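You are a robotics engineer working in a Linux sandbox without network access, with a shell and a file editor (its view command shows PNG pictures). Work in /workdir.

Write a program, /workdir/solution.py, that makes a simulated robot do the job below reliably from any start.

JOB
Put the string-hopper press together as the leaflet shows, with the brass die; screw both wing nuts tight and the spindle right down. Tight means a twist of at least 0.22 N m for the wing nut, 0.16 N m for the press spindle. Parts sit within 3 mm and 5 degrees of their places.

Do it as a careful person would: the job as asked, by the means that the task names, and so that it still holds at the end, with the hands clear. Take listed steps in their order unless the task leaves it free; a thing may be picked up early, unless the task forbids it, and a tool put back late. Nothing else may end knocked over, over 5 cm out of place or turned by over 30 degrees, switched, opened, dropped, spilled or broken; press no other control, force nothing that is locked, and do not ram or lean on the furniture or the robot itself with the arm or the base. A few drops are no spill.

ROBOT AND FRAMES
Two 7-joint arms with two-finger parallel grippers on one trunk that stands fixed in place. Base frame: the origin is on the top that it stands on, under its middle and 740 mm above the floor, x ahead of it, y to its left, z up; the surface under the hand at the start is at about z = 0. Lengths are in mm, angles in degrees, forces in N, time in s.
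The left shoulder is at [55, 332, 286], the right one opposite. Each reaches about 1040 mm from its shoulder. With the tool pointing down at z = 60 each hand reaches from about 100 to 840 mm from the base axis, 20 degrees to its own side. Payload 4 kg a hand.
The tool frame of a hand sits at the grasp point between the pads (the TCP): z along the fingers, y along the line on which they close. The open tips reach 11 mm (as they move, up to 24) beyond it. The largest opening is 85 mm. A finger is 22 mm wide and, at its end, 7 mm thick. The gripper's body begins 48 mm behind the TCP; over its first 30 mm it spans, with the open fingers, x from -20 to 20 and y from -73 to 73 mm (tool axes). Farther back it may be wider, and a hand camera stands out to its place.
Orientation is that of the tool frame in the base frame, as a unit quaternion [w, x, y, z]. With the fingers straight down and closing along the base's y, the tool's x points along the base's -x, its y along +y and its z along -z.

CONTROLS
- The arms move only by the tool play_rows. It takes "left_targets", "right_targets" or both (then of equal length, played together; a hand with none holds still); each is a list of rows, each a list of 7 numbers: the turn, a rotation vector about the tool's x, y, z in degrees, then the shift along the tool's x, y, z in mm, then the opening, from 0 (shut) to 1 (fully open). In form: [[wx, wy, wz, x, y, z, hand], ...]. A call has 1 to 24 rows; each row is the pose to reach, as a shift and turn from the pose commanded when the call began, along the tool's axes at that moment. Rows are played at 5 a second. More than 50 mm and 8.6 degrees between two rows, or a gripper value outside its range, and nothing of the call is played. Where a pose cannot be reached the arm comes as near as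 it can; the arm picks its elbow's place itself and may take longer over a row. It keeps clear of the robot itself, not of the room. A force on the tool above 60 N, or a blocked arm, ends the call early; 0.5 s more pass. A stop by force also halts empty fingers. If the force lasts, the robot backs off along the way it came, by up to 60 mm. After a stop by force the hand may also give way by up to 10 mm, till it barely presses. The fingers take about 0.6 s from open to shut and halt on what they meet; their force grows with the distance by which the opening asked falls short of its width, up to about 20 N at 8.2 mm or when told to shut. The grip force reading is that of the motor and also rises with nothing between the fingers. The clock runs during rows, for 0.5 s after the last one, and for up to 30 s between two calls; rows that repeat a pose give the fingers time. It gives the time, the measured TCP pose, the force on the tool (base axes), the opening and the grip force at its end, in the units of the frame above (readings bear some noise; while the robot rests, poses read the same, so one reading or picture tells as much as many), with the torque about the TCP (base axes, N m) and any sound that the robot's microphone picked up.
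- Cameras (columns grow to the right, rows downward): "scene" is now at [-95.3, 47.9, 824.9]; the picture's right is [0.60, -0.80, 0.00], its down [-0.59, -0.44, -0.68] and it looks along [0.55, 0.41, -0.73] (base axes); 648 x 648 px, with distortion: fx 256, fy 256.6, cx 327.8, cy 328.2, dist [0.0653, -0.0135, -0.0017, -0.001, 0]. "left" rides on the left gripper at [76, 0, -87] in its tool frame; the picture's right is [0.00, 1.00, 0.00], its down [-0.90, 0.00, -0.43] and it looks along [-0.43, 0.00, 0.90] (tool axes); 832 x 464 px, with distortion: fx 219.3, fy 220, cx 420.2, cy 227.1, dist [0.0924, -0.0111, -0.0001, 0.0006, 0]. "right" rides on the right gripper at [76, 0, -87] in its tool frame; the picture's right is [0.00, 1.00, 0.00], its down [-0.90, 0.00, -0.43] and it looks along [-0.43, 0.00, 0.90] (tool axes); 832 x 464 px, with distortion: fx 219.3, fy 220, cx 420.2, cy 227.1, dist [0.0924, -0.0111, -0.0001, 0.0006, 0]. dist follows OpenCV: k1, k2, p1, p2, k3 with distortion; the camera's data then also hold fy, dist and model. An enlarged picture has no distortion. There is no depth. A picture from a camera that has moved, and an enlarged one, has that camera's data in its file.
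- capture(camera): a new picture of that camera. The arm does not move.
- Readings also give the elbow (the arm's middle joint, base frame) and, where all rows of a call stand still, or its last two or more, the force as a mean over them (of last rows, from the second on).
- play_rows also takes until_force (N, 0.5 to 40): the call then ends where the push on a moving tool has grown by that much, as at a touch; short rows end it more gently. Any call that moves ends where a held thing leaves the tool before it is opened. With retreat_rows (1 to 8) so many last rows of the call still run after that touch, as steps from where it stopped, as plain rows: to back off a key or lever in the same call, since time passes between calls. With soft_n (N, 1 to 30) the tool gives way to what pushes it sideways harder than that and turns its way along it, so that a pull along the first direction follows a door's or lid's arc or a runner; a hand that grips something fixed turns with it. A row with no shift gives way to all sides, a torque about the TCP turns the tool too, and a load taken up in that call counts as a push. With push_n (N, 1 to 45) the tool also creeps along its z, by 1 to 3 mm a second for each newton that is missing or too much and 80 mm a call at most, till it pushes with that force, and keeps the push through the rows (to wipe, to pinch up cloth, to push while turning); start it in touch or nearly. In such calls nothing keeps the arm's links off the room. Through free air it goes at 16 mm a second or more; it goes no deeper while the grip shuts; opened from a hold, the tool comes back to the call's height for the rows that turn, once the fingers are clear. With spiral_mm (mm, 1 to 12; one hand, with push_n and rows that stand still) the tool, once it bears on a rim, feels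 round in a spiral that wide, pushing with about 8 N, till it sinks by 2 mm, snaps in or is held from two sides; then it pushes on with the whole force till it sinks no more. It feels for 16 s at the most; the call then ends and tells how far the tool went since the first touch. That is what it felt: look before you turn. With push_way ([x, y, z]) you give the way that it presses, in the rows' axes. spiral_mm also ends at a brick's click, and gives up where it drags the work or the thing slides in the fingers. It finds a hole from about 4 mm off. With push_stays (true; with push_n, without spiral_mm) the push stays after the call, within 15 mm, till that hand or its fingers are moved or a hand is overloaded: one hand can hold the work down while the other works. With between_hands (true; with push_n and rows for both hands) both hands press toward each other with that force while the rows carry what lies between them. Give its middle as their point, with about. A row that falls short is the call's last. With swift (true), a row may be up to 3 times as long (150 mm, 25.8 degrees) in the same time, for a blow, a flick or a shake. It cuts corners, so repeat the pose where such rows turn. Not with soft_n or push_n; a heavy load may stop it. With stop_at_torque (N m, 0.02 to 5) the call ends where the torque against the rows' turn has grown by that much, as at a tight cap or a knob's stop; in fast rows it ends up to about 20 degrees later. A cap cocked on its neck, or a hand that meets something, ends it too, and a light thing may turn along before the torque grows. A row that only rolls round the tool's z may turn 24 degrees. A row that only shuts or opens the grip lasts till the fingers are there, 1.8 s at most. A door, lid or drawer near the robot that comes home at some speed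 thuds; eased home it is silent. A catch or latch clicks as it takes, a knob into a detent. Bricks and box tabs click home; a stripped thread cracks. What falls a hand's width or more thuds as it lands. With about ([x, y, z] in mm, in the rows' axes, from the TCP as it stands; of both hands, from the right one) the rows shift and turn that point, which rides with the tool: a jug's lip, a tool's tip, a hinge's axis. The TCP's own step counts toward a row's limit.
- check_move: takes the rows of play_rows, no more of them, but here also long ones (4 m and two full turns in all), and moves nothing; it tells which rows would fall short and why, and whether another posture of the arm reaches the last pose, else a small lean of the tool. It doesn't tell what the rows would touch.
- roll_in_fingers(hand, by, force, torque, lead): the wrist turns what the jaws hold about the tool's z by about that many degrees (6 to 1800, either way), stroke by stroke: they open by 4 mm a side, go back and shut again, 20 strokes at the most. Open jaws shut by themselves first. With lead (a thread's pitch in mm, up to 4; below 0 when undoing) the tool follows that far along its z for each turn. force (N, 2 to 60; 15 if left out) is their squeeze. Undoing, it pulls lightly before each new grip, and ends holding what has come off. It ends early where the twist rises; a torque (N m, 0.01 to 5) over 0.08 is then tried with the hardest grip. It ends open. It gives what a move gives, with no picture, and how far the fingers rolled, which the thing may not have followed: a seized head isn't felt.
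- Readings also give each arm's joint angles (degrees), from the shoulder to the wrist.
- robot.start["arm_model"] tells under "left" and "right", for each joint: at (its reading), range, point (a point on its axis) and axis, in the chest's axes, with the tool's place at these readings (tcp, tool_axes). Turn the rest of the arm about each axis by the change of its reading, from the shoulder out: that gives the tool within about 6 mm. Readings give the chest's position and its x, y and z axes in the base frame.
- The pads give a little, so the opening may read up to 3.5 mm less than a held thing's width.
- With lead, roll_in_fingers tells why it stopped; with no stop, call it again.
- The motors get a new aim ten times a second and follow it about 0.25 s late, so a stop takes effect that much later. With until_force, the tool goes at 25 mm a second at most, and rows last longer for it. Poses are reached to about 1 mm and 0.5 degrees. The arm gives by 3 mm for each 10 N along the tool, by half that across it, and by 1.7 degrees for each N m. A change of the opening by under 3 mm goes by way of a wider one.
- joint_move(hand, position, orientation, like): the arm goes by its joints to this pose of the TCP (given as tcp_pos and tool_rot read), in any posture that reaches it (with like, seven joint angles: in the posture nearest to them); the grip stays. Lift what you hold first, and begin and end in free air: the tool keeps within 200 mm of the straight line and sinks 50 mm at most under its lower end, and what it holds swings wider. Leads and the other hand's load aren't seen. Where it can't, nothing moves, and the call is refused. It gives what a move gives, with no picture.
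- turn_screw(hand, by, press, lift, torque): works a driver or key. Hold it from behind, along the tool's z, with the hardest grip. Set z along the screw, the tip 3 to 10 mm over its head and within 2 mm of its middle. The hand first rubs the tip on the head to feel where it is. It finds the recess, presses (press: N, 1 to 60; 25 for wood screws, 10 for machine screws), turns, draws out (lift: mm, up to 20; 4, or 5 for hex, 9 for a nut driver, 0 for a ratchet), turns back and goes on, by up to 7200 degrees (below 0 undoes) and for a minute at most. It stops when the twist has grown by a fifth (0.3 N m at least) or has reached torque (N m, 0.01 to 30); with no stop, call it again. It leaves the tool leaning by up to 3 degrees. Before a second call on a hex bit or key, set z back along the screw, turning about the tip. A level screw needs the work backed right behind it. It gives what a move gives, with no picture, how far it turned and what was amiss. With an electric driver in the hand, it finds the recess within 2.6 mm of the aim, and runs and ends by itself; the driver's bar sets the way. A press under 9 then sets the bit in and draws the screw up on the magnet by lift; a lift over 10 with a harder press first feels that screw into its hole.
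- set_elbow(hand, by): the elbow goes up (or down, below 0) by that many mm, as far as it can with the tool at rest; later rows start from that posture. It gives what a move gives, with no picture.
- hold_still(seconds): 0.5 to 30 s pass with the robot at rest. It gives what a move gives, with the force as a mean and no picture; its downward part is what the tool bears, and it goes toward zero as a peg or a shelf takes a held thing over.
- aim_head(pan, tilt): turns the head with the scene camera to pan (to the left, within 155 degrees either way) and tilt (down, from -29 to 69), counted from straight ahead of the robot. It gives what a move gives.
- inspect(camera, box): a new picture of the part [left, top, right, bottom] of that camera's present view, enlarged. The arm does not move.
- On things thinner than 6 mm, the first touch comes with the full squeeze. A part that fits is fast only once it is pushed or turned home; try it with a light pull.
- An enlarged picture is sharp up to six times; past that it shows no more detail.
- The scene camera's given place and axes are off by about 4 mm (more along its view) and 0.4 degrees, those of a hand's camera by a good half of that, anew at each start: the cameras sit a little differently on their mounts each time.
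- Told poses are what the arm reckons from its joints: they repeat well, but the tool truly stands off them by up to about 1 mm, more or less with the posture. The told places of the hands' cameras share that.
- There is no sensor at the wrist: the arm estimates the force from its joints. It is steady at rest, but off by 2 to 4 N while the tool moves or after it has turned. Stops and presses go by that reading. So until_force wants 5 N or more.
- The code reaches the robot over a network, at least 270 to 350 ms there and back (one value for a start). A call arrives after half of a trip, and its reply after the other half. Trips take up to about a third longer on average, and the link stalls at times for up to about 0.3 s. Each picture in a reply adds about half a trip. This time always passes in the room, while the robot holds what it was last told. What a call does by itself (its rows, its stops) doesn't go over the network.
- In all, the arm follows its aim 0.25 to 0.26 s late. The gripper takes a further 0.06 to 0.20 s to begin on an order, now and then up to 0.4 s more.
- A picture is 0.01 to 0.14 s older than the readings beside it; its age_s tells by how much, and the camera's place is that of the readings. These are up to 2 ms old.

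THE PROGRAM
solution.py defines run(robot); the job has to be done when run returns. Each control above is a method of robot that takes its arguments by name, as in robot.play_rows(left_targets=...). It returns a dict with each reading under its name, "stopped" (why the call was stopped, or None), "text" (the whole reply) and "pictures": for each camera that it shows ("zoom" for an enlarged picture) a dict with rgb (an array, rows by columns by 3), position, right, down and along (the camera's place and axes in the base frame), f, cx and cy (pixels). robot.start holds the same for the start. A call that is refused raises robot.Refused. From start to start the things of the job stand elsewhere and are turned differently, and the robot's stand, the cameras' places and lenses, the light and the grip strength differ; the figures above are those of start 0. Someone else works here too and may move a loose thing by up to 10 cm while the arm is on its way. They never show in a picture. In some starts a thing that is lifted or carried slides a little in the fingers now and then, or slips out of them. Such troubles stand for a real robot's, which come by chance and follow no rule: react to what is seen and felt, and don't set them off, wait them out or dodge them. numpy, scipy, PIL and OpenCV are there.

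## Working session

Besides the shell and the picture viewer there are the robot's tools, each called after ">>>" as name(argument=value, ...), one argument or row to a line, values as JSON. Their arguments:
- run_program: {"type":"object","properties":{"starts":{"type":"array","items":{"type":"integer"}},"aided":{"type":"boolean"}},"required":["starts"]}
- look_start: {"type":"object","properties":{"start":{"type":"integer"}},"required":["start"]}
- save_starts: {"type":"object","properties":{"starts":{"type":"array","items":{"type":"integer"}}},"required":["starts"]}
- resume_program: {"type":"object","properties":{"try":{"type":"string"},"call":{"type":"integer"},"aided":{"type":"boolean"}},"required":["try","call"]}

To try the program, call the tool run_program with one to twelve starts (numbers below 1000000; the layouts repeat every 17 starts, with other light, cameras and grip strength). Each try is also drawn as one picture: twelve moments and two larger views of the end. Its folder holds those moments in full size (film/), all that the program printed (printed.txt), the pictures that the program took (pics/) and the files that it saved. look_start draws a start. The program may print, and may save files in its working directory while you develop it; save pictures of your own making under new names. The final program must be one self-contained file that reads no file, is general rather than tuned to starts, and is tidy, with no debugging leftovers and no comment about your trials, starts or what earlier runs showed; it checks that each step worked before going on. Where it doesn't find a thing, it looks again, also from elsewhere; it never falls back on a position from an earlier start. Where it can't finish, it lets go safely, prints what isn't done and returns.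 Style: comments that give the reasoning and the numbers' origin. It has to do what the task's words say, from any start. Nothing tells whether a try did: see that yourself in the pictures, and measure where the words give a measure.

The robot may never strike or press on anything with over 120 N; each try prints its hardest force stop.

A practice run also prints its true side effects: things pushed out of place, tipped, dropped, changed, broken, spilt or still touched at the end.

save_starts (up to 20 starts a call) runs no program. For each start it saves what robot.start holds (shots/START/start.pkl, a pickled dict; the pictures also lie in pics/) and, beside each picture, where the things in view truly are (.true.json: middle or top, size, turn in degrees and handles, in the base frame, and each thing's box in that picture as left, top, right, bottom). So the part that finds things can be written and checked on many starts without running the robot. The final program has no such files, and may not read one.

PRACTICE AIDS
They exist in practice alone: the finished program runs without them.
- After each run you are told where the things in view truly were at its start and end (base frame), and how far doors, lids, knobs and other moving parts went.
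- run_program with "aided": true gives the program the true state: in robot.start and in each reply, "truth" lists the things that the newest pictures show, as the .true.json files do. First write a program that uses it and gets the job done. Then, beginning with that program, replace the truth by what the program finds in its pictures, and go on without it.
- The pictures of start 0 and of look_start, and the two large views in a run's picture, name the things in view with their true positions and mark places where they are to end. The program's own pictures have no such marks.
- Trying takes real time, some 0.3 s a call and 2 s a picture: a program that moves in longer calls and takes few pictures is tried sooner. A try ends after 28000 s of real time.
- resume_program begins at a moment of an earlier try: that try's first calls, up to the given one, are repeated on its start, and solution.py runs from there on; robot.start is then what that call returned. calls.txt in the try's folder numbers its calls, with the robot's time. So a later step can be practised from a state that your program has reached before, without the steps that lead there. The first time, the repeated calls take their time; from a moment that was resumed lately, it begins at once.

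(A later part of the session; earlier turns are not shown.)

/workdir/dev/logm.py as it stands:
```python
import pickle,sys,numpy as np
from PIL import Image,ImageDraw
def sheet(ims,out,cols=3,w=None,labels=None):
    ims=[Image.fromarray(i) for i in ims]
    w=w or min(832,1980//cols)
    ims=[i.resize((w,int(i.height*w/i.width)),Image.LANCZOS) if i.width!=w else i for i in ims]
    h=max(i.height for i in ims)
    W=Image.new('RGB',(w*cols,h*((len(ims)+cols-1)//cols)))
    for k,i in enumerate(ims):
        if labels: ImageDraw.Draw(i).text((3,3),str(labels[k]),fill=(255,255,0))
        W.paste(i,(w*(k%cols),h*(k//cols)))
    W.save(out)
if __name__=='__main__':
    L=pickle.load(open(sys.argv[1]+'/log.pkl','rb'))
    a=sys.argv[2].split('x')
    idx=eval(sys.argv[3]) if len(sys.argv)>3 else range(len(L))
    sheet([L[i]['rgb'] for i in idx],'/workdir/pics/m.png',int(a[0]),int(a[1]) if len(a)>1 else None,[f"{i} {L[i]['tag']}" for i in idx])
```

>>> run_program(
  starts=[2,3,4,5,6,8,10,12,13,15,26,28],
  aided=true,
)

```text
start 2: the program ran to its end; ended at 47 s after 50 calls; force stops 0; side effects: none; picture: runs/022_start2/film.png
truly, at the start (base frame, mm): press stand middle [407.0, 489.0, 97.0], turned -83.0 degrees; brass die middle [438.0, 776.0, 8.0], turned 157.0 degrees; press barrel middle [509.0, 703.0, 28.0], turned 13.0 degrees; wooden piston middle [538.0, 612.0, 36.0], turned -102.0 degrees; press bridge middle [498.0, 356.0, 11.0], turned 47.0 degrees; wing nut middle [192.0, 515.0, 12.0], turned 9.0 degrees; wing nut middle [241.0, 436.0, 12.0], turned 157.0 degrees; press spindle middle [295.0, 198.0, 13.0], turned 69.0 degrees; leaflet middle [252.0, -124.0, 133.0], turned -135.0 degrees; leaflet middle [615.0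, 216.0, 133.0], turned -136.0 degrees; brown mailer left lid wing middle [184.0, 137.0, 2.0], turned to 0.0 degrees (shut 90.0, open 0.0); brown mailer tuck flap middle [166.0, 4.0, 2.0], turned to -0.0 degrees (shut 90.0, open 0.0); spindle holder middle [318.0, 325.0, 26.0], turned -135.0 degrees; brown mailer lid middle [108.0, 62.0, 2.0], turned to -0.0 degrees (shut 90.0, open 0.0); brown mailer left back ear middle [129.0, 206.0, 2.0], turned to 0.0 degrees (shut 90.0, open 0.0); star die middle [626.0, 548.0, 8.0], turned 45.0 degrees
truly, at the end (base frame, mm): press stand middle [407.0, 489.0, 97.0], turned -83.0 degrees; brass die middle [438.0, 776.0, 8.0], turned 157.0 degrees; press barrel middle [509.0, 703.0, 28.0], turned 13.0 degrees; wooden piston middle [538.0, 612.0, 36.0], turned -102.0 degrees; press bridge middle [498.0, 356.0, 11.0], turned 47.0 degrees; wing nut middle [192.0, 515.0, 12.0], turned 9.0 degrees; wing nut middle [241.0, 436.0, 12.0], turned 157.0 degrees; press spindle middle [295.0, 198.0, 13.0], turned 69.0 degrees; leaflet middle [615.0, 216.0, 133.0], turned -136.0 degrees; star die middle [626.0, 548.0, 8.0], turned 45.0 degrees; leaflet middle [252.0, -124.0, 133.0], turned -135.0 degrees; spindle holder middle [318.0, 325.0, 26.0], turned -135.0 degrees
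truly, parts that move: brown mailer left lid wing turns from 90 (shut) to 0 (open) degrees: 0 at the start, 0 to 0 on the way, 0 at the end; brown mailer tuck flap turns from 90 (shut) to 0 (open) degrees: -0 at the start, -0 to -0 on the way, -0 at the end; brown mailer lid turns from 90 (shut) to 0 (open) degrees: -0 at the start, -0 to -0 on the way, -0 at the end; brown mailer left back ear turns from 90 (shut) to 0 (open) degrees: 0 at the start, 0 to 0 on the way, 0 at the end; brown mailer left inner wall turns from 90 (shut) to 0 (open) degrees: 0 at the start, 0 to 0 on the way, 0 at the end; brown mailer left wall top turns from 90 (shut) to 0 (open) degrees: 0 at the start, 0 to 0 on the way, 0 at the end; brown mailer left front ear turns from 90 (shut) to 0 (open) degrees: -0 at the start, -0 to -0 on the way, -0 at the end; brown mailer left outer wall turns from 90 (shut) to 0 (open) degrees: -0 at the start, -0 to -0 on the way, -0 at the end
began 22:53:52
centre [400. 495.] 31 pictures 112 s real

start 3: the program ran to its end; ended at 54 s after 51 calls; force stops 0; side effects: none; picture: runs/022_start3/film.png
truly, at the start (base frame, mm): press stand middle [373.0, 537.0, 97.0], turned -144.0 degrees; brass die middle [288.0, 673.0, 8.0], turned -93.0 degrees; press barrel middle [526.0, 734.0, 28.0], turned 50.0 degrees; wooden piston middle [460.0, 689.0, 36.0], turned -77.0 degrees; press bridge middle [499.0, 469.0, 11.0], turned 52.0 degrees; wing nut middle [169.0, 530.0, 12.0], turned -128.0 degrees; wing nut middle [176.0, 454.0, 12.0], turned -137.0 degrees; press spindle middle [317.0, 251.0, 13.0], turned 44.0 degrees; leaflet middle [218.0, -91.0, 133.0], turned -135.0 degrees; leaflet middle [595.0, 282.0, 133.0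], turned -133.0 degrees; brown mailer tuck flap middle [130.0, 39.0, 2.0], turned to -0.0 degrees (shut 90.0, open 0.0); brown mailer left lid wing middle [149.0, 172.0, 2.0], turned to 0.0 degrees (shut 90.0, open 0.0); spindle holder middle [283.0, 361.0, 26.0], turned -135.0 degrees; brown mailer lid middle [72.0, 97.0, 2.0], turned to -0.0 degrees (shut 90.0, open 0.0)
truly, at the end (base frame, mm): press stand middle [373.0, 537.0, 97.0], turned -144.0 degrees; brass die middle [288.0, 673.0, 8.0], turned -93.0 degrees; press barrel middle [526.0, 734.0, 28.0], turned 50.0 degrees; wooden piston middle [460.0, 689.0, 36.0], turned -77.0 degrees; press bridge middle [499.0, 469.0, 11.0], turned 52.0 degrees; wing nut middle [169.0, 530.0, 12.0], turned -128.0 degrees; wing nut middle [176.0, 454.0, 12.0], turned -137.0 degrees; press spindle middle [317.0, 251.0, 13.0], turned 44.0 degrees; leaflet middle [595.0, 282.0, 133.0], turned -133.0 degrees; star die middle [591.0, 583.0, 8.0], turned 45.0 degrees; lotus knob middle [629.0, 749.0, 27.0], turned 45.0 degrees; leaflet middle [218.0, -91.0, 133.0], turned -135.0 degrees
truly, parts that move: brown mailer tuck flap turns from 90 (shut) to 0 (open) degrees: -0 at the start, -0 to -0 on the way, -0 at the end; brown mailer left lid wing turns from 90 (shut) to 0 (open) degrees: 0 at the start, 0 to 0 on the way, 0 at the end; brown mailer lid turns from 90 (shut) to 0 (open) degrees: -0 at the start, -0 to -0 on the way, -0 at the end; brown mailer left inner wall turns from 90 (shut) to 0 (open) degrees: 0 at the start, 0 to 0 on the way, 0 at the end; brown mailer left front ear turns from 90 (shut) to 0 (open) degrees: -0 at the start, -0 to -0 on the way, -0 at the end; brown mailer left outer wall turns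 from 90 (shut) to 0 (open) degrees: -0 at the start, -0 to -0 on the way, -0 at the end; brown mailer left back ear turns from 90 (shut) to 0 (open) degrees: 0 at the start, 0 to 0 on the way, 0 at the end; brown mailer left wall top turns from 90 (shut) to 0 (open) degrees: 0 at the start, 0 to 0 on the way, 0 at the end
began 22:53:54
centre [375. 540.] 32 pictures 115 s real

start 4: the program ran to its end; ended at 55 s after 51 calls; force stops 0; side effects: none; picture: runs/022_start4/film.png
truly, at the start (base frame, mm): press stand middle [235.0, -215.0, 97.0], turned 89.0 degrees; brass die middle [370.0, -481.0, 8.0], turned 74.0 degrees; press barrel middle [388.0, -172.0, 28.0], turned -55.0 degrees; press bridge middle [81.0, -189.0, 11.0], turned -124.0 degrees; wing nut middle [398.0, -54.0, 12.0], turned 22.0 degrees; wing nut middle [328.0, -32.0, 12.0], turned 178.0 degrees; press spindle middle [253.0, 18.0, 12.0], turned 158.0 degrees; oil cup middle [368.0, -569.0, 14.0], turned 65.0 degrees; oil cup middle [369.0, -659.0, 14.0], turned 100.0 degrees; oil cup middle [282.0, -564.0, 14.0], turned 120.0 degrees; oil cup middle [290.0, -653.0, 14.0], turned 90.0 degrees; lamp foot middle [255.0, -800.0, 115.0], turned 90.0 degrees; brown mailer left front ear middle [376.0, 163.0, 2.0], turned to -0.0 degrees (shut 90.0, open 0.0); brown mailer left inner wall middle [290.0, 86.0, 2.0], turned to -0.0 degrees (shut 90.0, open 0.0); brown mailer left wall top middle [290.0, 120.0, 2.0], turned to -0.0 degrees (shut 90.0, open 0.0); brown mailer left outer wall middle [290.0, 154.0, 2.0], turned to 0.0 degrees (shut 90.0, open 0.0)
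truly, at the end (base frame, mm): press stand middle [235.0, -215.0, 97.0], turned 89.0 degrees; brass die middle [370.0, -481.0, 8.0], turned 74.0 degrees; press barrel middle [388.0, -172.0, 28.0], turned -55.0 degrees; wooden piston middle [183.0, -510.0, 36.0], turned 76.0 degrees; press bridge middle [81.0, -189.0, 11.0], turned -124.0 degrees; wing nut middle [398.0, -54.0, 12.0], turned 22.0 degrees; wing nut middle [328.0, -32.0, 12.0], turned 178.0 degrees; press spindle middle [253.0, 18.0, 12.0], turned 158.0 degrees; brown mailer front wall middle [377.0, 280.0, 2.0], turned to -0.0 degrees (shut 90.0, open 0.0); brown mailer right front ear middle [376.0, 397.0, 2.0], turned to -0.0 degrees (shut 90.0, open 0.0); brown mailer middle [290.0, 280.0, 2.0], turned 90.0 degrees; brown mailer right outer wall middle [290.0, 407.0, 2.0], turned to -0.0 degrees (shut 90.0, open 0.0); brown mailer right wall top middle [290.0, 440.0, 2.0], turned to -0.0 degrees (shut 90.0, open 0.0); brown mailer right inner wall middle [290.0, 474.0, 2.0], turned to 0.0 degrees (shut 90.0, open 0.0); brown mailer back wall middle [203.0, 280.0, 2.0], turned to -0.0 degrees (shut 90.0, open 0.0)
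truly, parts that move: brown mailer left front ear turns from 90 (shut) to 0 (open) degrees: -0 at the start, -0 to -0 on the way, -0 at the end; brown mailer left inner wall turns from 90 (shut) to 0 (open) degrees: -0 at the start, -0 to -0 on the way, -0 at the end; brown mailer left wall top turns from 90 (shut) to 0 (open) degrees: -0 at the start, -0 to -0 on the way, -0 at the end; brown mailer left outer wall turns from 90 (shut) to 0 (open) degrees: 0 at the start, 0 to 0 on the way, 0 at the end; brown mailer front wall turns from 90 (shut) to 0 (open) degrees: -0 at the start, -0 to -0 on the way, -0 at the end; brown mailer right front ear turns from 90 (shut) to 0 (open) degrees: -0 at the start, -0 to -0 on the way, -0 at the end; brown mailer right outer wall turns from 90 (shut) to 0 (open) degrees: -0 at the start, -0 to -0 on the way, -0 at the end; brown mailer right wall top turns from 90 (shut) to 0 (open) degrees: -0 at the start, -0 to -0 on the way, -0 at the end
began 22:53:25
centre [ 220. -220.] 31 pictures 114 s real

start 5: the program ran to its end; ended at 52 s after 50 calls; force stops 0; side effects: none; picture: runs/022_start5/film.png
truly, at the start (base frame, mm): press stand middle [377.0, 602.0, 97.0], turned 119.0 degrees; brass die middle [416.0, 783.0, 8.0], turned 176.0 degrees; press barrel middle [289.0, 766.0, 28.0], turned 90.0 degrees; wooden piston middle [503.0, 724.0, 36.0], turned 162.0 degrees; press bridge middle [473.0, 410.0, 11.0], turned 31.0 degrees; wing nut middle [195.0, 467.0, 12.0], turned -20.0 degrees; wing nut middle [242.0, 529.0, 12.0], turned -53.0 degrees; press spindle middle [361.0, 301.0, 13.0], turned 37.0 degrees; leaflet middle [218.0, -91.0, 133.0], turned -135.0 degrees; leaflet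 middle [635.0, 358.0, 133.0], turned -135.0 degrees; spindle holder middle [283.0, 361.0, 26.0], turned -135.0 degrees; brown mailer tuck flap middle [130.0, 39.0, 2.0], turned to -0.0 degrees (shut 90.0, open 0.0); star die middle [591.0, 583.0, 8.0], turned 45.0 degrees; brown mailer left lid wing middle [149.0, 172.0, 2.0], turned to 0.0 degrees (shut 90.0, open 0.0); brown mailer lid middle [72.0, 97.0, 2.0], turned to -0.0 degrees (shut 90.0, open 0.0)
truly, at the end (base frame, mm): press stand middle [377.0, 602.0, 97.0], turned 119.0 degrees; brass die middle [416.0, 783.0, 8.0], turned 176.0 degrees; press barrel middle [289.0, 766.0, 28.0], turned 90.0 degrees; wooden piston middle [503.0, 724.0, 36.0], turned 162.0 degrees; press bridge middle [473.0, 410.0, 11.0], turned 31.0 degrees; wing nut middle [195.0, 467.0, 12.0], turned -20.0 degrees; wing nut middle [242.0, 529.0, 12.0], turned -53.0 degrees; press spindle middle [361.0, 301.0, 13.0], turned 37.0 degrees; leaflet middle [635.0, 358.0, 133.0], turned -135.0 degrees; star die middle [591.0, 583.0, 8.0], turned 45.0 degrees; lotus knob middle [629.0, 749.0, 27.0], turned 45.0 degrees; leaflet middle [218.0, -91.0, 133.0], turned -135.0 degrees
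truly, parts that move: brown mailer tuck flap turns from 90 (shut) to 0 (open) degrees: -0 at the start, -0 to -0 on the way, -0 at the end; brown mailer left lid wing turns from 90 (shut) to 0 (open) degrees: 0 at the start, 0 to 0 on the way, 0 at the end; brown mailer lid turns from 90 (shut) to 0 (open) degrees: -0 at the start, -0 to -0 on the way, -0 at the end; brown mailer left inner wall turns from 90 (shut) to 0 (open) degrees: 0 at the start, 0 to 0 on the way, 0 at the end; brown mailer left front ear turns from 90 (shut) to 0 (open) degrees: -0 at the start, -0 to -0 on the way, -0 at the end; brown mailer left back ear turns from 90 (shut) to 0 (open) degrees: 0 at the start, 0 to 0 on the way, 0 at the end; brown mailer left outer wall turns from 90 (shut) to 0 (open) degrees: -0 at the start, -0 to -0 on the way, -0 at the end
began 22:54:31
centre [395. 550.] 31 pictures 104 s real

start 6: the program ran to its end; ended at 51 s after 49 calls; force stops 0; side effects: none; picture: runs/022_start6/film.png
truly, at the start (base frame, mm): press stand middle [388.0, 551.0, 97.0], turned -132.0 degrees; brass die middle [397.0, 756.0, 8.0], turned 175.0 degrees; press barrel middle [272.0, 607.0, 28.0], turned -129.0 degrees; wooden piston middle [588.0, 650.0, 36.0], turned -9.0 degrees; press bridge middle [466.0, 401.0, 11.0], turned -100.0 degrees; wing nut middle [209.0, 577.0, 12.0], turned -164.0 degrees; wing nut middle [225.0, 498.0, 12.0], turned 108.0 degrees; press spindle middle [201.0, 398.0, 13.0], turned 135.0 degrees; leaflet middle [252.0, -122.0, 133.0], turned -136.0 degrees; brown mailer tuck flap middle [166.0, 4.0, 2.0], turned to -0.0 degrees (shut 90.0, open 0.0); brown mailer left lid wing middle [184.0, 137.0, 2.0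], turned to 0.0 degrees (shut 90.0, open 0.0); star die middle [626.0, 548.0, 8.0], turned 45.0 degrees; oil cup middle [589.0, 775.0, 14.0], turned -105.0 degrees; oil cup middle [531.0, 839.0, 14.0], turned -160.0 degrees; lotus knob middle [665.0, 714.0, 27.0], turned 45.0 degrees; spindle holder middle [318.0, 325.0, 26.0], turned -135.0 degrees
truly, at the end (base frame, mm): press stand middle [388.0, 551.0, 97.0], turned -132.0 degrees; brass die middle [397.0, 756.0, 8.0], turned 175.0 degrees; press barrel middle [272.0, 607.0, 28.0], turned -129.0 degrees; wooden piston middle [588.0, 650.0, 36.0], turned -9.0 degrees; press bridge middle [466.0, 401.0, 11.0], turned -100.0 degrees; wing nut middle [209.0, 577.0, 12.0], turned -164.0 degrees; wing nut middle [225.0, 498.0, 12.0], turned 108.0 degrees; press spindle middle [201.0, 398.0, 13.0], turned 135.0 degrees; leaflet middle [632.0, 304.0, 133.0], turned -137.0 degrees; star die middle [626.0, 548.0, 8.0], turned 45.0 degrees; lotus knob middle [665.0, 714.0, 27.0], turned 45.0 degrees; leaflet middle [252.0, -122.0, 133.0], turned -136.0 degrees; spindle holder middle [318.0, 325.0, 26.0], turned -135.0 degrees
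truly, parts that move: brown mailer tuck flap turns from 90 (shut) to 0 (open) degrees: -0 at the start, -0 to -0 on the way, -0 at the end; brown mailer left lid wing turns from 90 (shut) to 0 (open) degrees: 0 at the start, 0 to 0 on the way, 0 at the end; brown mailer left inner wall turns from 90 (shut) to 0 (open) degrees: 0 at the start, 0 to 0 on the way, 0 at the end; brown mailer left wall top turns from 90 (shut) to 0 (open) degrees: 0 at the start, 0 to 0 on the way, 0 at the end; brown mailer left front ear turns from 90 (shut) to 0 (open) degrees: -0 at the start, -0 to -0 on the way, -0 at the end; brown mailer left back ear turns from 90 (shut) to 0 (open) degrees: 0 at the start, 0 to 0 on the way, 0 at the end; brown mailer left outer wall turns from 90 (shut) to 0 (open) degrees: -0 at the start, -0 to -0 on the way, -0 at the end
began 22:54:34
centre [385. 545.] 30 pictures 101 s real

start 8: the program ran to its end; ended at 53 s after 50 calls; force stops 0; side effects: none; picture: runs/022_start8/film.png
truly, at the start (base frame, mm): press stand middle [367.0, 595.0, 97.0], turned -133.0 degrees; brass die middle [177.0, 575.0, 8.0], turned 141.0 degrees; press barrel middle [436.0, 762.0, 28.0], turned 14.0 degrees; wooden piston middle [523.0, 691.0, 36.0], turned 34.0 degrees; press bridge middle [430.0, 414.0, 11.0], turned -125.0 degrees; wing nut middle [118.0, 529.0, 12.0], turned 51.0 degrees; wing nut middle [204.0, 491.0, 12.0], turned 172.0 degrees; press spindle middle [317.0, 250.0, 13.0], turned -40.0 degrees; leaflet middle [218.0, -91.0, 133.0], turned -135.0 degrees; brown mailer tuck flap middle [130.0, 39.0, 2.0], turned to -0.0 degrees (shut 90.0, open 0.0); brown mailer left lid wing middle [149.0, 172.0, 2.0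], turned to 0.0 degrees (shut 90.0, open 0.0)
truly, at the end (base frame, mm): press stand middle [367.0, 595.0, 97.0], turned -133.0 degrees; brass die middle [177.0, 575.0, 8.0], turned 141.0 degrees; press barrel middle [436.0, 762.0, 28.0], turned 14.0 degrees; wooden piston middle [523.0, 691.0, 36.0], turned 34.0 degrees; press bridge middle [430.0, 414.0, 11.0], turned -125.0 degrees; wing nut middle [118.0, 529.0, 12.0], turned 51.0 degrees; wing nut middle [204.0, 491.0, 12.0], turned 172.0 degrees; press spindle middle [317.0, 250.0, 13.0], turned -40.0 degrees; leaflet middle [618.0, 368.0, 133.0], turned -138.0 degrees; star die middle [591.0, 583.0, 8.0], turned 45.0 degrees; lotus knob middle [629.0, 749.0, 27.0], turned 45.0 degrees; oil cup middle [554.0, 810.0, 14.0], turned -105.0 degrees; leaflet middle [218.0, -91.0, 133.0], turned -135.0 degrees
truly, parts that move: brown mailer tuck flap turns from 90 (shut) to 0 (open) degrees: -0 at the start, -0 to -0 on the way, -0 at the end; brown mailer left lid wing turns from 90 (shut) to 0 (open) degrees: 0 at the start, 0 to 0 on the way, 0 at the end; brown mailer left inner wall turns from 90 (shut) to 0 (open) degrees: 0 at the start, 0 to 0 on the way, 0 at the end; brown mailer left front ear turns from 90 (shut) to 0 (open) degrees: -0 at the start, -0 to -0 on the way, -0 at the end; brown mailer left back ear turns from 90 (shut) to 0 (open) degrees: 0 at the start, 0 to 0 on the way, 0 at the end
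began 22:54:32
centre [370. 590.] 31 pictures 101 s real

start 10: the program ran to its end; ended at 45 s after 50 calls; force stops 0; side effects: none; picture: runs/022_start10/film.png
truly, at the start (base frame, mm): press stand middle [300.0, 600.0, 97.0], turned -94.0 degrees; brass die middle [372.0, 779.0, 8.0], turned 35.0 degrees; press barrel middle [438.0, 704.0, 28.0], turned 12.0 degrees; wooden piston middle [542.0, 652.0, 36.0], turned 9.0 degrees; press bridge middle [416.0, 343.0, 11.0], turned 46.0 degrees; wing nut middle [123.0, 548.0, 12.0], turned -90.0 degrees; wing nut middle [166.0, 388.0, 12.0], turned 136.0 degrees; press spindle middle [451.0, 487.0, 13.0], turned 46.0 degrees; leaflet middle [218.0, -91.0, 133.0], turned -135.0 degrees; brown mailer tuck flap middle [130.0, 39.0, 2.0], turned to -0.0 degrees (shut 90.0, open 0.0); oil cup middle [496.0, 874.0, 14.0], turned -160.0 degrees; brown mailer left lid wing middle [149.0, 172.0, 2.0], turned to 0.0 degrees (shut 90.0, open 0.0)
truly, at the end (base frame, mm): press stand middle [300.0, 600.0, 97.0], turned -94.0 degrees; brass die middle [372.0, 779.0, 8.0], turned 35.0 degrees; press barrel middle [438.0, 704.0, 28.0], turned 12.0 degrees; wooden piston middle [542.0, 652.0, 36.0], turned 9.0 degrees; press bridge middle [416.0, 343.0, 11.0], turned 46.0 degrees; wing nut middle [123.0, 548.0, 12.0], turned -90.0 degrees; wing nut middle [166.0, 388.0, 12.0], turned 136.0 degrees; press spindle middle [451.0, 487.0, 13.0], turned 46.0 degrees; star die middle [591.0, 583.0, 8.0], turned 45.0 degrees; leaflet middle [666.0, 361.0, 133.0], turned -133.0 degrees; lotus knob middle [629.0, 749.0, 27.0], turned 45.0 degrees; oil cup middle [554.0, 810.0, 14.0], turned -105.0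 degrees; leaflet middle [218.0, -91.0, 133.0], turned -135.0 degrees; spindle holder middle [283.0, 361.0, 26.0], turned -135.0 degrees
truly, parts that move: brown mailer tuck flap turns from 90 (shut) to 0 (open) degrees: -0 at the start, -0 to -0 on the way, -0 at the end; brown mailer left lid wing turns from 90 (shut) to 0 (open) degrees: 0 at the start, 0 to 0 on the way, 0 at the end; brown mailer left inner wall turns from 90 (shut) to 0 (open) degrees: 0 at the start, 0 to 0 on the way, 0 at the end; brown mailer left front ear turns from 90 (shut) to 0 (open) degrees: -0 at the start, -0 to -0 on the way, -0 at the end; brown mailer left outer wall turns from 90 (shut) to 0 (open) degrees: -0 at the start, -0 to -0 on the way, -0 at the end; brown mailer left back ear turns from 90 (shut) to 0 (open) degrees: 0 at the start, 0 to 0 on the way, 0 at the end; brown mailer left wall top turns from 90 (shut) to 0 (open) degrees: 0 at the start, 0 to 0 on the way, 0 at the end
began 22:53:57
centre [300. 585.] 31 pictures 108 s real

start 12: the program ran to its end; ended at 50 s after 51 calls; force stops 0; side effects: none; picture: runs/022_start12/film.png
truly, at the start (base frame, mm): press stand middle [402.0, 511.0, 97.0], turned -47.0 degrees; brass die middle [213.0, 527.0, 8.0], turned 129.0 degrees; press barrel middle [470.0, 631.0, 28.0], turned 167.0 degrees; wooden piston middle [559.0, 694.0, 36.0], turned -98.0 degrees; press bridge middle [450.0, 327.0, 11.0], turned -130.0 degrees; wing nut middle [298.0, 412.0, 12.0], turned 136.0 degrees; wing nut middle [192.0, 453.0, 12.0], turned -72.0 degrees; press spindle middle [346.0, 208.0, 13.0], turned 61.0 degrees; leaflet middle [252.0, -123.0, 133.0], turned -136.0 degrees; spindle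 holder middle [318.0, 325.0, 26.0], turned -135.0 degrees; brown mailer tuck flap middle [166.0, 4.0, 2.0], turned to -0.0 degrees (shut 90.0, open 0.0); brown mailer left lid wing middle [184.0, 137.0, 2.0], turned to 0.0 degrees (shut 90.0, open 0.0); brown mailer lid middle [108.0, 62.0, 2.0], turned to -0.0 degrees (shut 90.0, open 0.0); star die middle [626.0, 548.0, 8.0], turned 45.0 degrees; leaflet middle [672.0, 283.0, 133.0], turned -133.0 degrees; brown mailer left back ear middle [129.0, 206.0, 2.0], turned to 0.0 degrees (shut 90.0, open 0.0)
truly, at the end (base frame, mm): press stand middle [402.0, 511.0, 97.0], turned -47.0 degrees; brass die middle [213.0, 527.0, 8.0], turned 129.0 degrees; press barrel middle [470.0, 631.0, 28.0], turned 167.0 degrees; wooden piston middle [559.0, 694.0, 36.0], turned -98.0 degrees; press bridge middle [450.0, 327.0, 11.0], turned -130.0 degrees; wing nut middle [298.0, 412.0, 12.0], turned 136.0 degrees; wing nut middle [192.0, 453.0, 12.0], turned -72.0 degrees; press spindle middle [346.0, 208.0, 13.0], turned 61.0 degrees; leaflet middle [672.0, 283.0, 133.0], turned -133.0 degrees; star die middle [626.0, 548.0, 8.0], turned 45.0 degrees; leaflet middle [252.0, -123.0, 133.0], turned -136.0 degrees; lotus knob middle [665.0, 714.0, 27.0], turned 45.0 degrees; spindle holder middle [318.0, 325.0, 26.0], turned -135.0 degrees
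truly, parts that move: brown mailer tuck flap turns from 90 (shut) to 0 (open) degrees: -0 at the start, -0 to -0 on the way, -0 at the end; brown mailer left lid wing turns from 90 (shut) to 0 (open) degrees: 0 at the start, 0 to 0 on the way, 0 at the end; brown mailer lid turns from 90 (shut) to 0 (open) degrees: -0 at the start, -0 to -0 on the way, -0 at the end; brown mailer left back ear turns from 90 (shut) to 0 (open) degrees: 0 at the start, 0 to 0 on the way, 0 at the end; brown mailer left inner wall turns from 90 (shut) to 0 (open) degrees: 0 at the start, 0 to 0 on the way, 0 at the end; brown mailer left wall top turns from 90 (shut) to 0 (open) degrees: 0 at the start, 0 to 0 on the way, 0 at the end; brown mailer left front ear turns from 90 (shut) to 0 (open) degrees: -0 at the start, -0 to -0 on the way, -0 at the end; brown mailer left outer wall turns from 90 (shut) to 0 (open) degrees: -0 at the start, -0 to -0 on the way, -0 at the end
began 22:53:27
centre [400. 520.] 32 pictures 112 s real

start 13: the program ran to its end; ended at 49 s after 50 calls; force stops 0; side effects: none; picture: runs/022_start13/film.png
truly, at the start (base frame, mm): press stand middle [372.0, 546.0, 97.0], turned -143.0 degrees; brass die middle [157.0, 502.0, 8.0], turned -7.0 degrees; press barrel middle [381.0, 787.0, 28.0], turned 99.0 degrees; wooden piston middle [657.0, 645.0, 36.0], turned 139.0 degrees; press bridge middle [494.0, 468.0, 11.0], turned -141.0 degrees; wing nut middle [182.0, 366.0, 12.0], turned 64.0 degrees; wing nut middle [222.0, 433.0, 12.0], turned 169.0 degrees; press spindle middle [398.0, 322.0, 13.0], turned -42.0 degrees; leaflet middle [218.0, -91.0, 133.0], turned -135.0 degrees; brown mailer tuck flap middle [130.0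, 39.0, 2.0], turned to -0.0 degrees (shut 90.0, open 0.0); leaflet middle [622.0, 308.0, 133.0], turned -133.0 degrees; brown mailer left lid wing middle [149.0, 172.0, 2.0], turned to 0.0 degrees (shut 90.0, open 0.0); spindle holder middle [283.0, 361.0, 26.0], turned -135.0 degrees; brown mailer lid middle [72.0, 97.0, 2.0], turned to -0.0 degrees (shut 90.0, open 0.0); star die middle [591.0, 583.0, 8.0], turned 45.0 degrees; brown mailer left back ear middle [94.0, 242.0, 2.0], turned to 0.0 degrees (shut 90.0, open 0.0)
truly, at the end (base frame, mm): press stand middle [372.0, 546.0, 97.0], turned -143.0 degrees; brass die middle [157.0, 502.0, 8.0], turned -7.0 degrees; press barrel middle [381.0, 787.0, 28.0], turned 99.0 degrees; wooden piston middle [657.0, 645.0, 36.0], turned 139.0 degrees; press bridge middle [494.0, 468.0, 11.0], turned -141.0 degrees; wing nut middle [182.0, 366.0, 12.0], turned 64.0 degrees; wing nut middle [222.0, 433.0, 12.0], turned 169.0 degrees; press spindle middle [398.0, 322.0, 13.0], turned -42.0 degrees; leaflet middle [622.0, 308.0, 133.0], turned -133.0 degrees; star die middle [591.0, 583.0, 8.0], turned 45.0 degrees; spindle holder middle [283.0, 361.0, 26.0], turned -135.0 degrees; leaflet middle [218.0, -91.0, 133.0], turned -135.0 degrees
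truly, parts that move: brown mailer tuck flap turns from 90 (shut) to 0 (open) degrees: -0 at the start, -0 to -0 on the way, -0 at the end; brown mailer left lid wing turns from 90 (shut) to 0 (open) degrees: 0 at the start, 0 to 0 on the way, 0 at the end; brown mailer lid turns from 90 (shut) to 0 (open) degrees: -0 at the start, -0 to -0 on the way, -0 at the end; brown mailer left back ear turns from 90 (shut) to 0 (open) degrees: 0 at the start, 0 to 0 on the way, 0 at the end; brown mailer left inner wall turns from 90 (shut) to 0 (open) degrees: 0 at the start, 0 to 0 on the way, 0 at the end; brown mailer left front ear turns from 90 (shut) to 0 (open) degrees: -0 at the start, -0 to -0 on the way, -0 at the end; brown mailer left outer wall turns from 90 (shut) to 0 (open) degrees: -0 at the start, -0 to -0 on the way, -0 at the end; brown mailer left wall top turns from 90 (shut) to 0 (open) degrees: 0 at the start, 0 to 0 on the way, 0 at the end
began 22:53:58
centre [380. 510.] 31 pictures 112 s real

start 15: the program ran to its end; ended at 55 s after 50 calls; force stops 0; side effects: none; picture: runs/022_start15/film.png
truly, at the start (base frame, mm): press stand middle [368.0, 592.0, 97.0], turned -142.0 degrees; brass die middle [446.0, 740.0, 8.0], turned -55.0 degrees; press barrel middle [193.0, 629.0, 28.0], turned -126.0 degrees; wooden piston middle [408.0, 834.0, 36.0], turned 1.0 degrees; press bridge middle [461.0, 473.0, 11.0], turned 16.0 degrees; wing nut middle [137.0, 420.0, 12.0], turned 98.0 degrees; wing nut middle [227.0, 476.0, 12.0], turned -150.0 degrees; press spindle middle [346.0, 298.0, 13.0], turned 136.0 degrees; leaflet middle [218.0, -91.0, 133.0], turned -135.0 degrees; brown mailer tuck flap middle [130.0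, 39.0, 2.0], turned to -0.0 degrees (shut 90.0, open 0.0); brown mailer left lid wing middle [149.0, 172.0, 2.0], turned to 0.0 degrees (shut 90.0, open 0.0); spindle holder middle [283.0, 361.0, 26.0], turned -135.0 degrees; brown mailer lid middle [72.0, 97.0, 2.0], turned to -0.0 degrees (shut 90.0, open 0.0); brown mailer left back ear middle [94.0, 242.0, 2.0], turned to 0.0 degrees (shut 90.0, open 0.0)
truly, at the end (base frame, mm): press stand middle [368.0, 592.0, 97.0], turned -142.0 degrees; brass die middle [446.0, 740.0, 8.0], turned -55.0 degrees; press barrel middle [193.0, 629.0, 28.0], turned -126.0 degrees; wooden piston middle [408.0, 834.0, 36.0], turned 1.0 degrees; press bridge middle [461.0, 473.0, 11.0], turned 16.0 degrees; wing nut middle [137.0, 420.0, 12.0], turned 98.0 degrees; wing nut middle [227.0, 476.0, 12.0], turned -150.0 degrees; press spindle middle [346.0, 298.0, 13.0], turned 136.0 degrees; leaflet middle [670.0, 352.0, 133.0], turned -134.0 degrees; star die middle [591.0, 583.0, 8.0], turned 45.0 degrees; lotus knob middle [629.0, 749.0, 27.0], turned 45.0 degrees; oil cup middle [554.0, 810.0, 14.0], turned -105.0 degrees; leaflet middle [218.0, -91.0, 133.0], turned -135.0 degrees
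truly, parts that move: brown mailer tuck flap turns from 90 (shut) to 0 (open) degrees: -0 at the start, -0 to -0 on the way, -0 at the end; brown mailer left lid wing turns from 90 (shut) to 0 (open) degrees: 0 at the start, 0 to 0 on the way, 0 at the end; brown mailer lid turns from 90 (shut) to 0 (open) degrees: -0 at the start, -0 to -0 on the way, -0 at the end; brown mailer left back ear turns from 90 (shut) to 0 (open) degrees: 0 at the start, 0 to 0 on the way, 0 at the end; brown mailer left inner wall turns from 90 (shut) to 0 (open) degrees: 0 at the start, 0 to 0 on the way, 0 at the end; brown mailer left front ear turns from 90 (shut) to 0 (open) degrees: -0 at the start, -0 to -0 on the way, -0 at the end; brown mailer left outer wall turns from 90 (shut) to 0 (open) degrees: -0 at the start, -0 to -0 on the way, -0 at the end
began 22:53:24
centre [370. 580.] 31 pictures 110 s real

start 26: the program ran to its end; ended at 57 s after 52 calls; force stops 0; side effects: none; picture: runs/022_start26/film.png
truly, at the start (base frame, mm): press stand middle [197.0, -400.0, 97.0], turned 85.0 degrees; press barrel middle [272.0, -569.0, 28.0], turned 174.0 degrees; wooden piston middle [65.0, -681.0, 36.0], turned 67.0 degrees; press bridge middle [319.0, -300.0, 11.0], turned -89.0 degrees; wing nut middle [356.0, -117.0, 12.0], turned 117.0 degrees; wing nut middle [249.0, -210.0, 12.0], turned 28.0 degrees; press spindle middle [72.0, -116.0, 13.0], turned 174.0 degrees; brown mailer left front ear middle [326.0, 13.0, 2.0], turned to -0.0 degrees (shut 90.0, open 0.0); oil cup middle [318.0, -719.0, 14.0], turned 65.0 degrees; brown mailer left inner wall middle [240.0, -64.0, 2.0], turned to 0.0 degrees (shut 90.0, open 0.0); brown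 mailer left wall top middle [240.0, -30.0, 2.0], turned to 0.0 degrees (shut 90.0, open 0.0); brown mailer left outer wall middle [240.0, 3.0, 2.0], turned to -0.0 degrees (shut 90.0, open 0.0); brown mailer front wall middle [327.0, 130.0, 2.0], turned to 0.0 degrees (shut 90.0, open 0.0); oil cup middle [232.0, -714.0, 14.0], turned 120.0 degrees
truly, at the end (base frame, mm): press stand middle [197.0, -400.0, 97.0], turned 85.0 degrees; brass die middle [140.0, -570.0, 8.0], turned 52.0 degrees; press barrel middle [272.0, -569.0, 28.0], turned 174.0 degrees; wooden piston middle [65.0, -681.0, 36.0], turned 67.0 degrees; press bridge middle [319.0, -300.0, 11.0], turned -89.0 degrees; wing nut middle [356.0, -117.0, 12.0], turned 117.0 degrees; wing nut middle [249.0, -210.0, 12.0], turned 28.0 degrees; press spindle middle [72.0, -116.0, 13.0], turned 174.0 degrees; oil cup middle [318.0, -719.0, 14.0], turned 65.0 degrees; oil cup middle [232.0, -714.0, 14.0], turned 120.0 degrees; lotus knob middle [135.0, -725.0, 27.0], turned -90.0 degrees; brown mailer right front ear middle [326.0, 247.0, 2.0], turned to -0.0 degrees (shut 90.0, open 0.0); brown mailer right inner wall middle [240.0, 324.0, 2.0], turned to 0.0 degrees (shut 90.0, open 0.0); brown mailer right wall top middle [240.0, 290.0, 2.0], turned to 0.0 degrees (shut 90.0, open 0.0); brown mailer right outer wall middle [240.0, 256.0, 2.0], turned to -0.0 degrees (shut 90.0, open 0.0); oil cup middle [319.0, -809.0, 14.0], turned 100.0 degrees
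truly, parts that move: brown mailer left front ear turns from 90 (shut) to 0 (open) degrees: -0 at the start, -0 to -0 on the way, -0 at the end; brown mailer left inner wall turns from 90 (shut) to 0 (open) degrees: 0 at the start, 0 to 0 on the way, 0 at the end; brown mailer left wall top turns from 90 (shut) to 0 (open) degrees: 0 at the start, 0 to 0 on the way, 0 at the end; brown mailer left outer wall turns from 90 (shut) to 0 (open) degrees: -0 at the start, -0 to -0 on the way, -0 at the end; brown mailer front wall turns from 90 (shut) to 0 (open) degrees: 0 at the start, 0 to 0 on the way, 0 at the end; brown mailer right front ear turns from 90 (shut) to 0 (open) degrees: -0 at the start, -0 to -0 on the way, -0 at the end; brown mailer right inner wall turns from 90 (shut) to 0 (open) degrees: 0 at the start, 0 to 0 on the way, 0 at the end; brown mailer right wall top turns from 90 (shut) to 0 (open) degrees: 0 at the start, 0 to 0 on the way, 0 at the end
began 22:53:27
centre [ 220. -365.] 31 pictures 117 s real

start 28: the program ran to its end; ended at 53 s after 50 calls; force stops 0; side effects: none; picture: runs/022_start28/film.png
truly, at the start (base frame, mm): press stand middle [398.0, 497.0, 97.0], turned 59.0 degrees; brass die middle [335.0, 708.0, 8.0], turned 60.0 degrees; press barrel middle [430.0, 744.0, 28.0], turned 134.0 degrees; wooden piston middle [255.0, 638.0, 36.0], turned -110.0 degrees; press bridge middle [463.0, 370.0, 11.0], turned 41.0 degrees; wing nut middle [225.0, 556.0, 12.0], turned -143.0 degrees; wing nut middle [185.0, 433.0, 12.0], turned 24.0 degrees; press spindle middle [247.0, 411.0, 35.0], turned 52.0 degrees; leaflet middle [218.0, -91.0, 133.0], turned -135.0 degrees; oil cup middle [496.0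, 874.0, 14.0], turned -160.0 degrees; brown mailer tuck flap middle [130.0, 39.0, 2.0], turned to -0.0 degrees (shut 90.0, open 0.0); brown mailer left lid wing middle [149.0, 172.0, 2.0], turned to 0.0 degrees (shut 90.0, open 0.0); leaflet middle [608.0, 310.0, 133.0], turned -134.0 degrees; oil cup middle [554.0, 810.0, 14.0], turned -105.0 degrees
truly, at the end (base frame, mm): press stand middle [398.0, 497.0, 97.0], turned 59.0 degrees; brass die middle [335.0, 708.0, 8.0], turned 60.0 degrees; press barrel middle [430.0, 744.0, 28.0], turned 134.0 degrees; wooden piston middle [255.0, 638.0, 36.0], turned -110.0 degrees; press bridge middle [463.0, 370.0, 11.0], turned 41.0 degrees; wing nut middle [225.0, 556.0, 12.0], turned -143.0 degrees; wing nut middle [185.0, 433.0, 12.0], turned 24.0 degrees; press spindle middle [247.0, 411.0, 35.0], turned 52.0 degrees; leaflet middle [608.0, 310.0, 133.0], turned -134.0 degrees; star die middle [591.0, 583.0, 8.0], turned 45.0 degrees; spindle holder middle [284.0, 360.0, 26.0], turned -135.0 degrees; leaflet middle [218.0, -91.0, 133.0], turned -135.0 degrees
truly, parts that move: brown mailer tuck flap turns from 90 (shut) to 0 (open) degrees: -0 at the start, -0 to -0 on the way, -0 at the end; brown mailer left lid wing turns from 90 (shut) to 0 (open) degrees: 0 at the start, 0 to 0 on the way, 0 at the end; brown mailer left inner wall turns from 90 (shut) to 0 (open) degrees: 0 at the start, 0 to 0 on the way, 0 at the end; brown mailer left front ear turns from 90 (shut) to 0 (open) degrees: -0 at the start, -0 to -0 on the way, -0 at the end; brown mailer left outer wall turns from 90 (shut) to 0 (open) degrees: -0 at the start, -0 to -0 on the way, -0 at the end; brown mailer left back ear turns from 90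 (shut) to 0 (open) degrees: 0 at the start, 0 to 0 on the way, 0 at the end; brown mailer left wall top turns from 90 (shut) to 0 (open) degrees: 0 at the start, 0 to 0 on the way, 0 at the end; brown mailer lid turns from 90 (shut) to 0 (open) degrees: -0 at the start, -0 to -0 on the way, -0 at the end
began 22:54:30
centre [390. 480.] 31 pictures 104 s real
```

```bash
cat /tmp/load.txt
```

```text
22:53:09 Mem: 3984 349 3336 13 519 3635 load average: 0.02, 0.06, 0.01 0
22:53:19 Mem: 3984 342 3392 13 470 3642 load average: 0.02, 0.06, 0.01 0
22:53:29 Mem: 3984 564 3128 13 512 3420 load average: 0.26, 0.10, 0.02 12
22:53:39 Mem: 3984 564 3127 13 513 3420 load average: 0.22, 0.10, 0.02 12
22:53:49 Mem: 3984 588 3093 13 523 3396 load average: 0.26, 0.11, 0.03 12
22:53:59 Mem: 3984 822 2845 13 537 3161 load average: 0.30, 0.13, 0.03 24
22:54:09 Mem: 3984 822 2838 13 544 3162 load average: 0.25, 0.12, 0.03 24
22:54:19 Mem: 3984 857 2792 13 556 3127 load average: 0.21, 0.12, 0.03 24
22:54:29 Mem: 3984 882 2756 13 567 3101 load average: 0.18, 0.11, 0.03 24
22:54:39 Mem: 3984 1131 2488 13 587 2853 load average: 0.38, 0.16, 0.05 36
22:54:49 Mem: 3984 1159 2447 13 600 2825 load average: 0.32, 0.15, 0.05 36
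22:54:59 Mem: 3984 1207 2380 13 619 2777 load average: 0.27, 0.15, 0.04 36
22:55:09 Mem: 3984 1241 2337 13 629 2743 load average: 0.23, 0.14, 0.04 36
22:55:19 Mem: 3984 1173 2317 13 718 2811 load average: 0.19, 0.14, 0.04 30
22:55:29 Mem: 3984 1026 2380 13 804 2958 load average: 0.16, 0.13, 0.04 24
22:55:39 Mem: 3984 991 2467 13 751 2993 load average: 0.14, 0.13, 0.04 24
22:55:50 Mem: 3984 817 2501 13 893 3167 load average: 0.12, 0.12, 0.04 15
22:56:00 Mem: 3984 714 2590 13 906 3269 load average: 0.10, 0.12, 0.04 12
22:56:10 Mem: 3984 713 2575 13 922 3270 load average: 0.08, 0.11, 0.04 12
22:56:20 Mem: 3984 437 2709 13 1066 3546 load average: 0.07, 0.11, 0.04 0
```

```bash
cd /workdir; cat > dev/data.py <<'E'
import pickle,glob,json,numpy as np
RUNS={0:'020',9:'020',11:'020',**{s:'022' for s in (2,3,4,5,6,8,10,12,13,15,26,28)}}
def load(s): return pickle.load(open(f'/workdir/runs/{RUNS[s]}_start{s}/log.pkl','rb'))
def truths(L):
    seen={}
    for c in L:
        for t in c['truth'] or []:
            if 'size' in t: seen[(t['name'],tuple(np.round(np.array(t['centre'])/8)))]=t
    out=[]
    for t in seen.values():
        if not any(o['name']==t['name'] and np.linalg.norm(np.array(o['centre'])-t['centre'])<5 for o in out): out.append(t)
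    return out
def campose(c):
    T=np.eye(4); T[:3,0]=c['right'];T[:3,1]=c['down'];T[:3,2]=c['along'];T[:3,3]=c['position']; return T
def toolpose(c):
    T=np.eye(4); T[:3,:3]=c['R']; T[:3,3]=c['p']; return T
E
python3 - <<'E'
import sys; sys.path.insert(0,'/workdir/dev')
from logm import sheet
from data import *
ims=[];lab=[]
for s in (13,4):
    L=load(s)
    for c in L:
        if c['tag']=='wide': ims.append(c['rgb']); lab.append(f"{s} {c['stop']}")
sheet(ims,'/workdir/pics/m.png',2,832,lab)
ims=[];lab=[]
for s in RUNS:
    c=[c for c in load(s) if c['tag']=='fingers'][s%2]; ims.append(c['rgb']); lab.append(s)
sheet(ims,'/workdir/pics/m1.png',4,480,lab)
E
```

```text
(no output)
```

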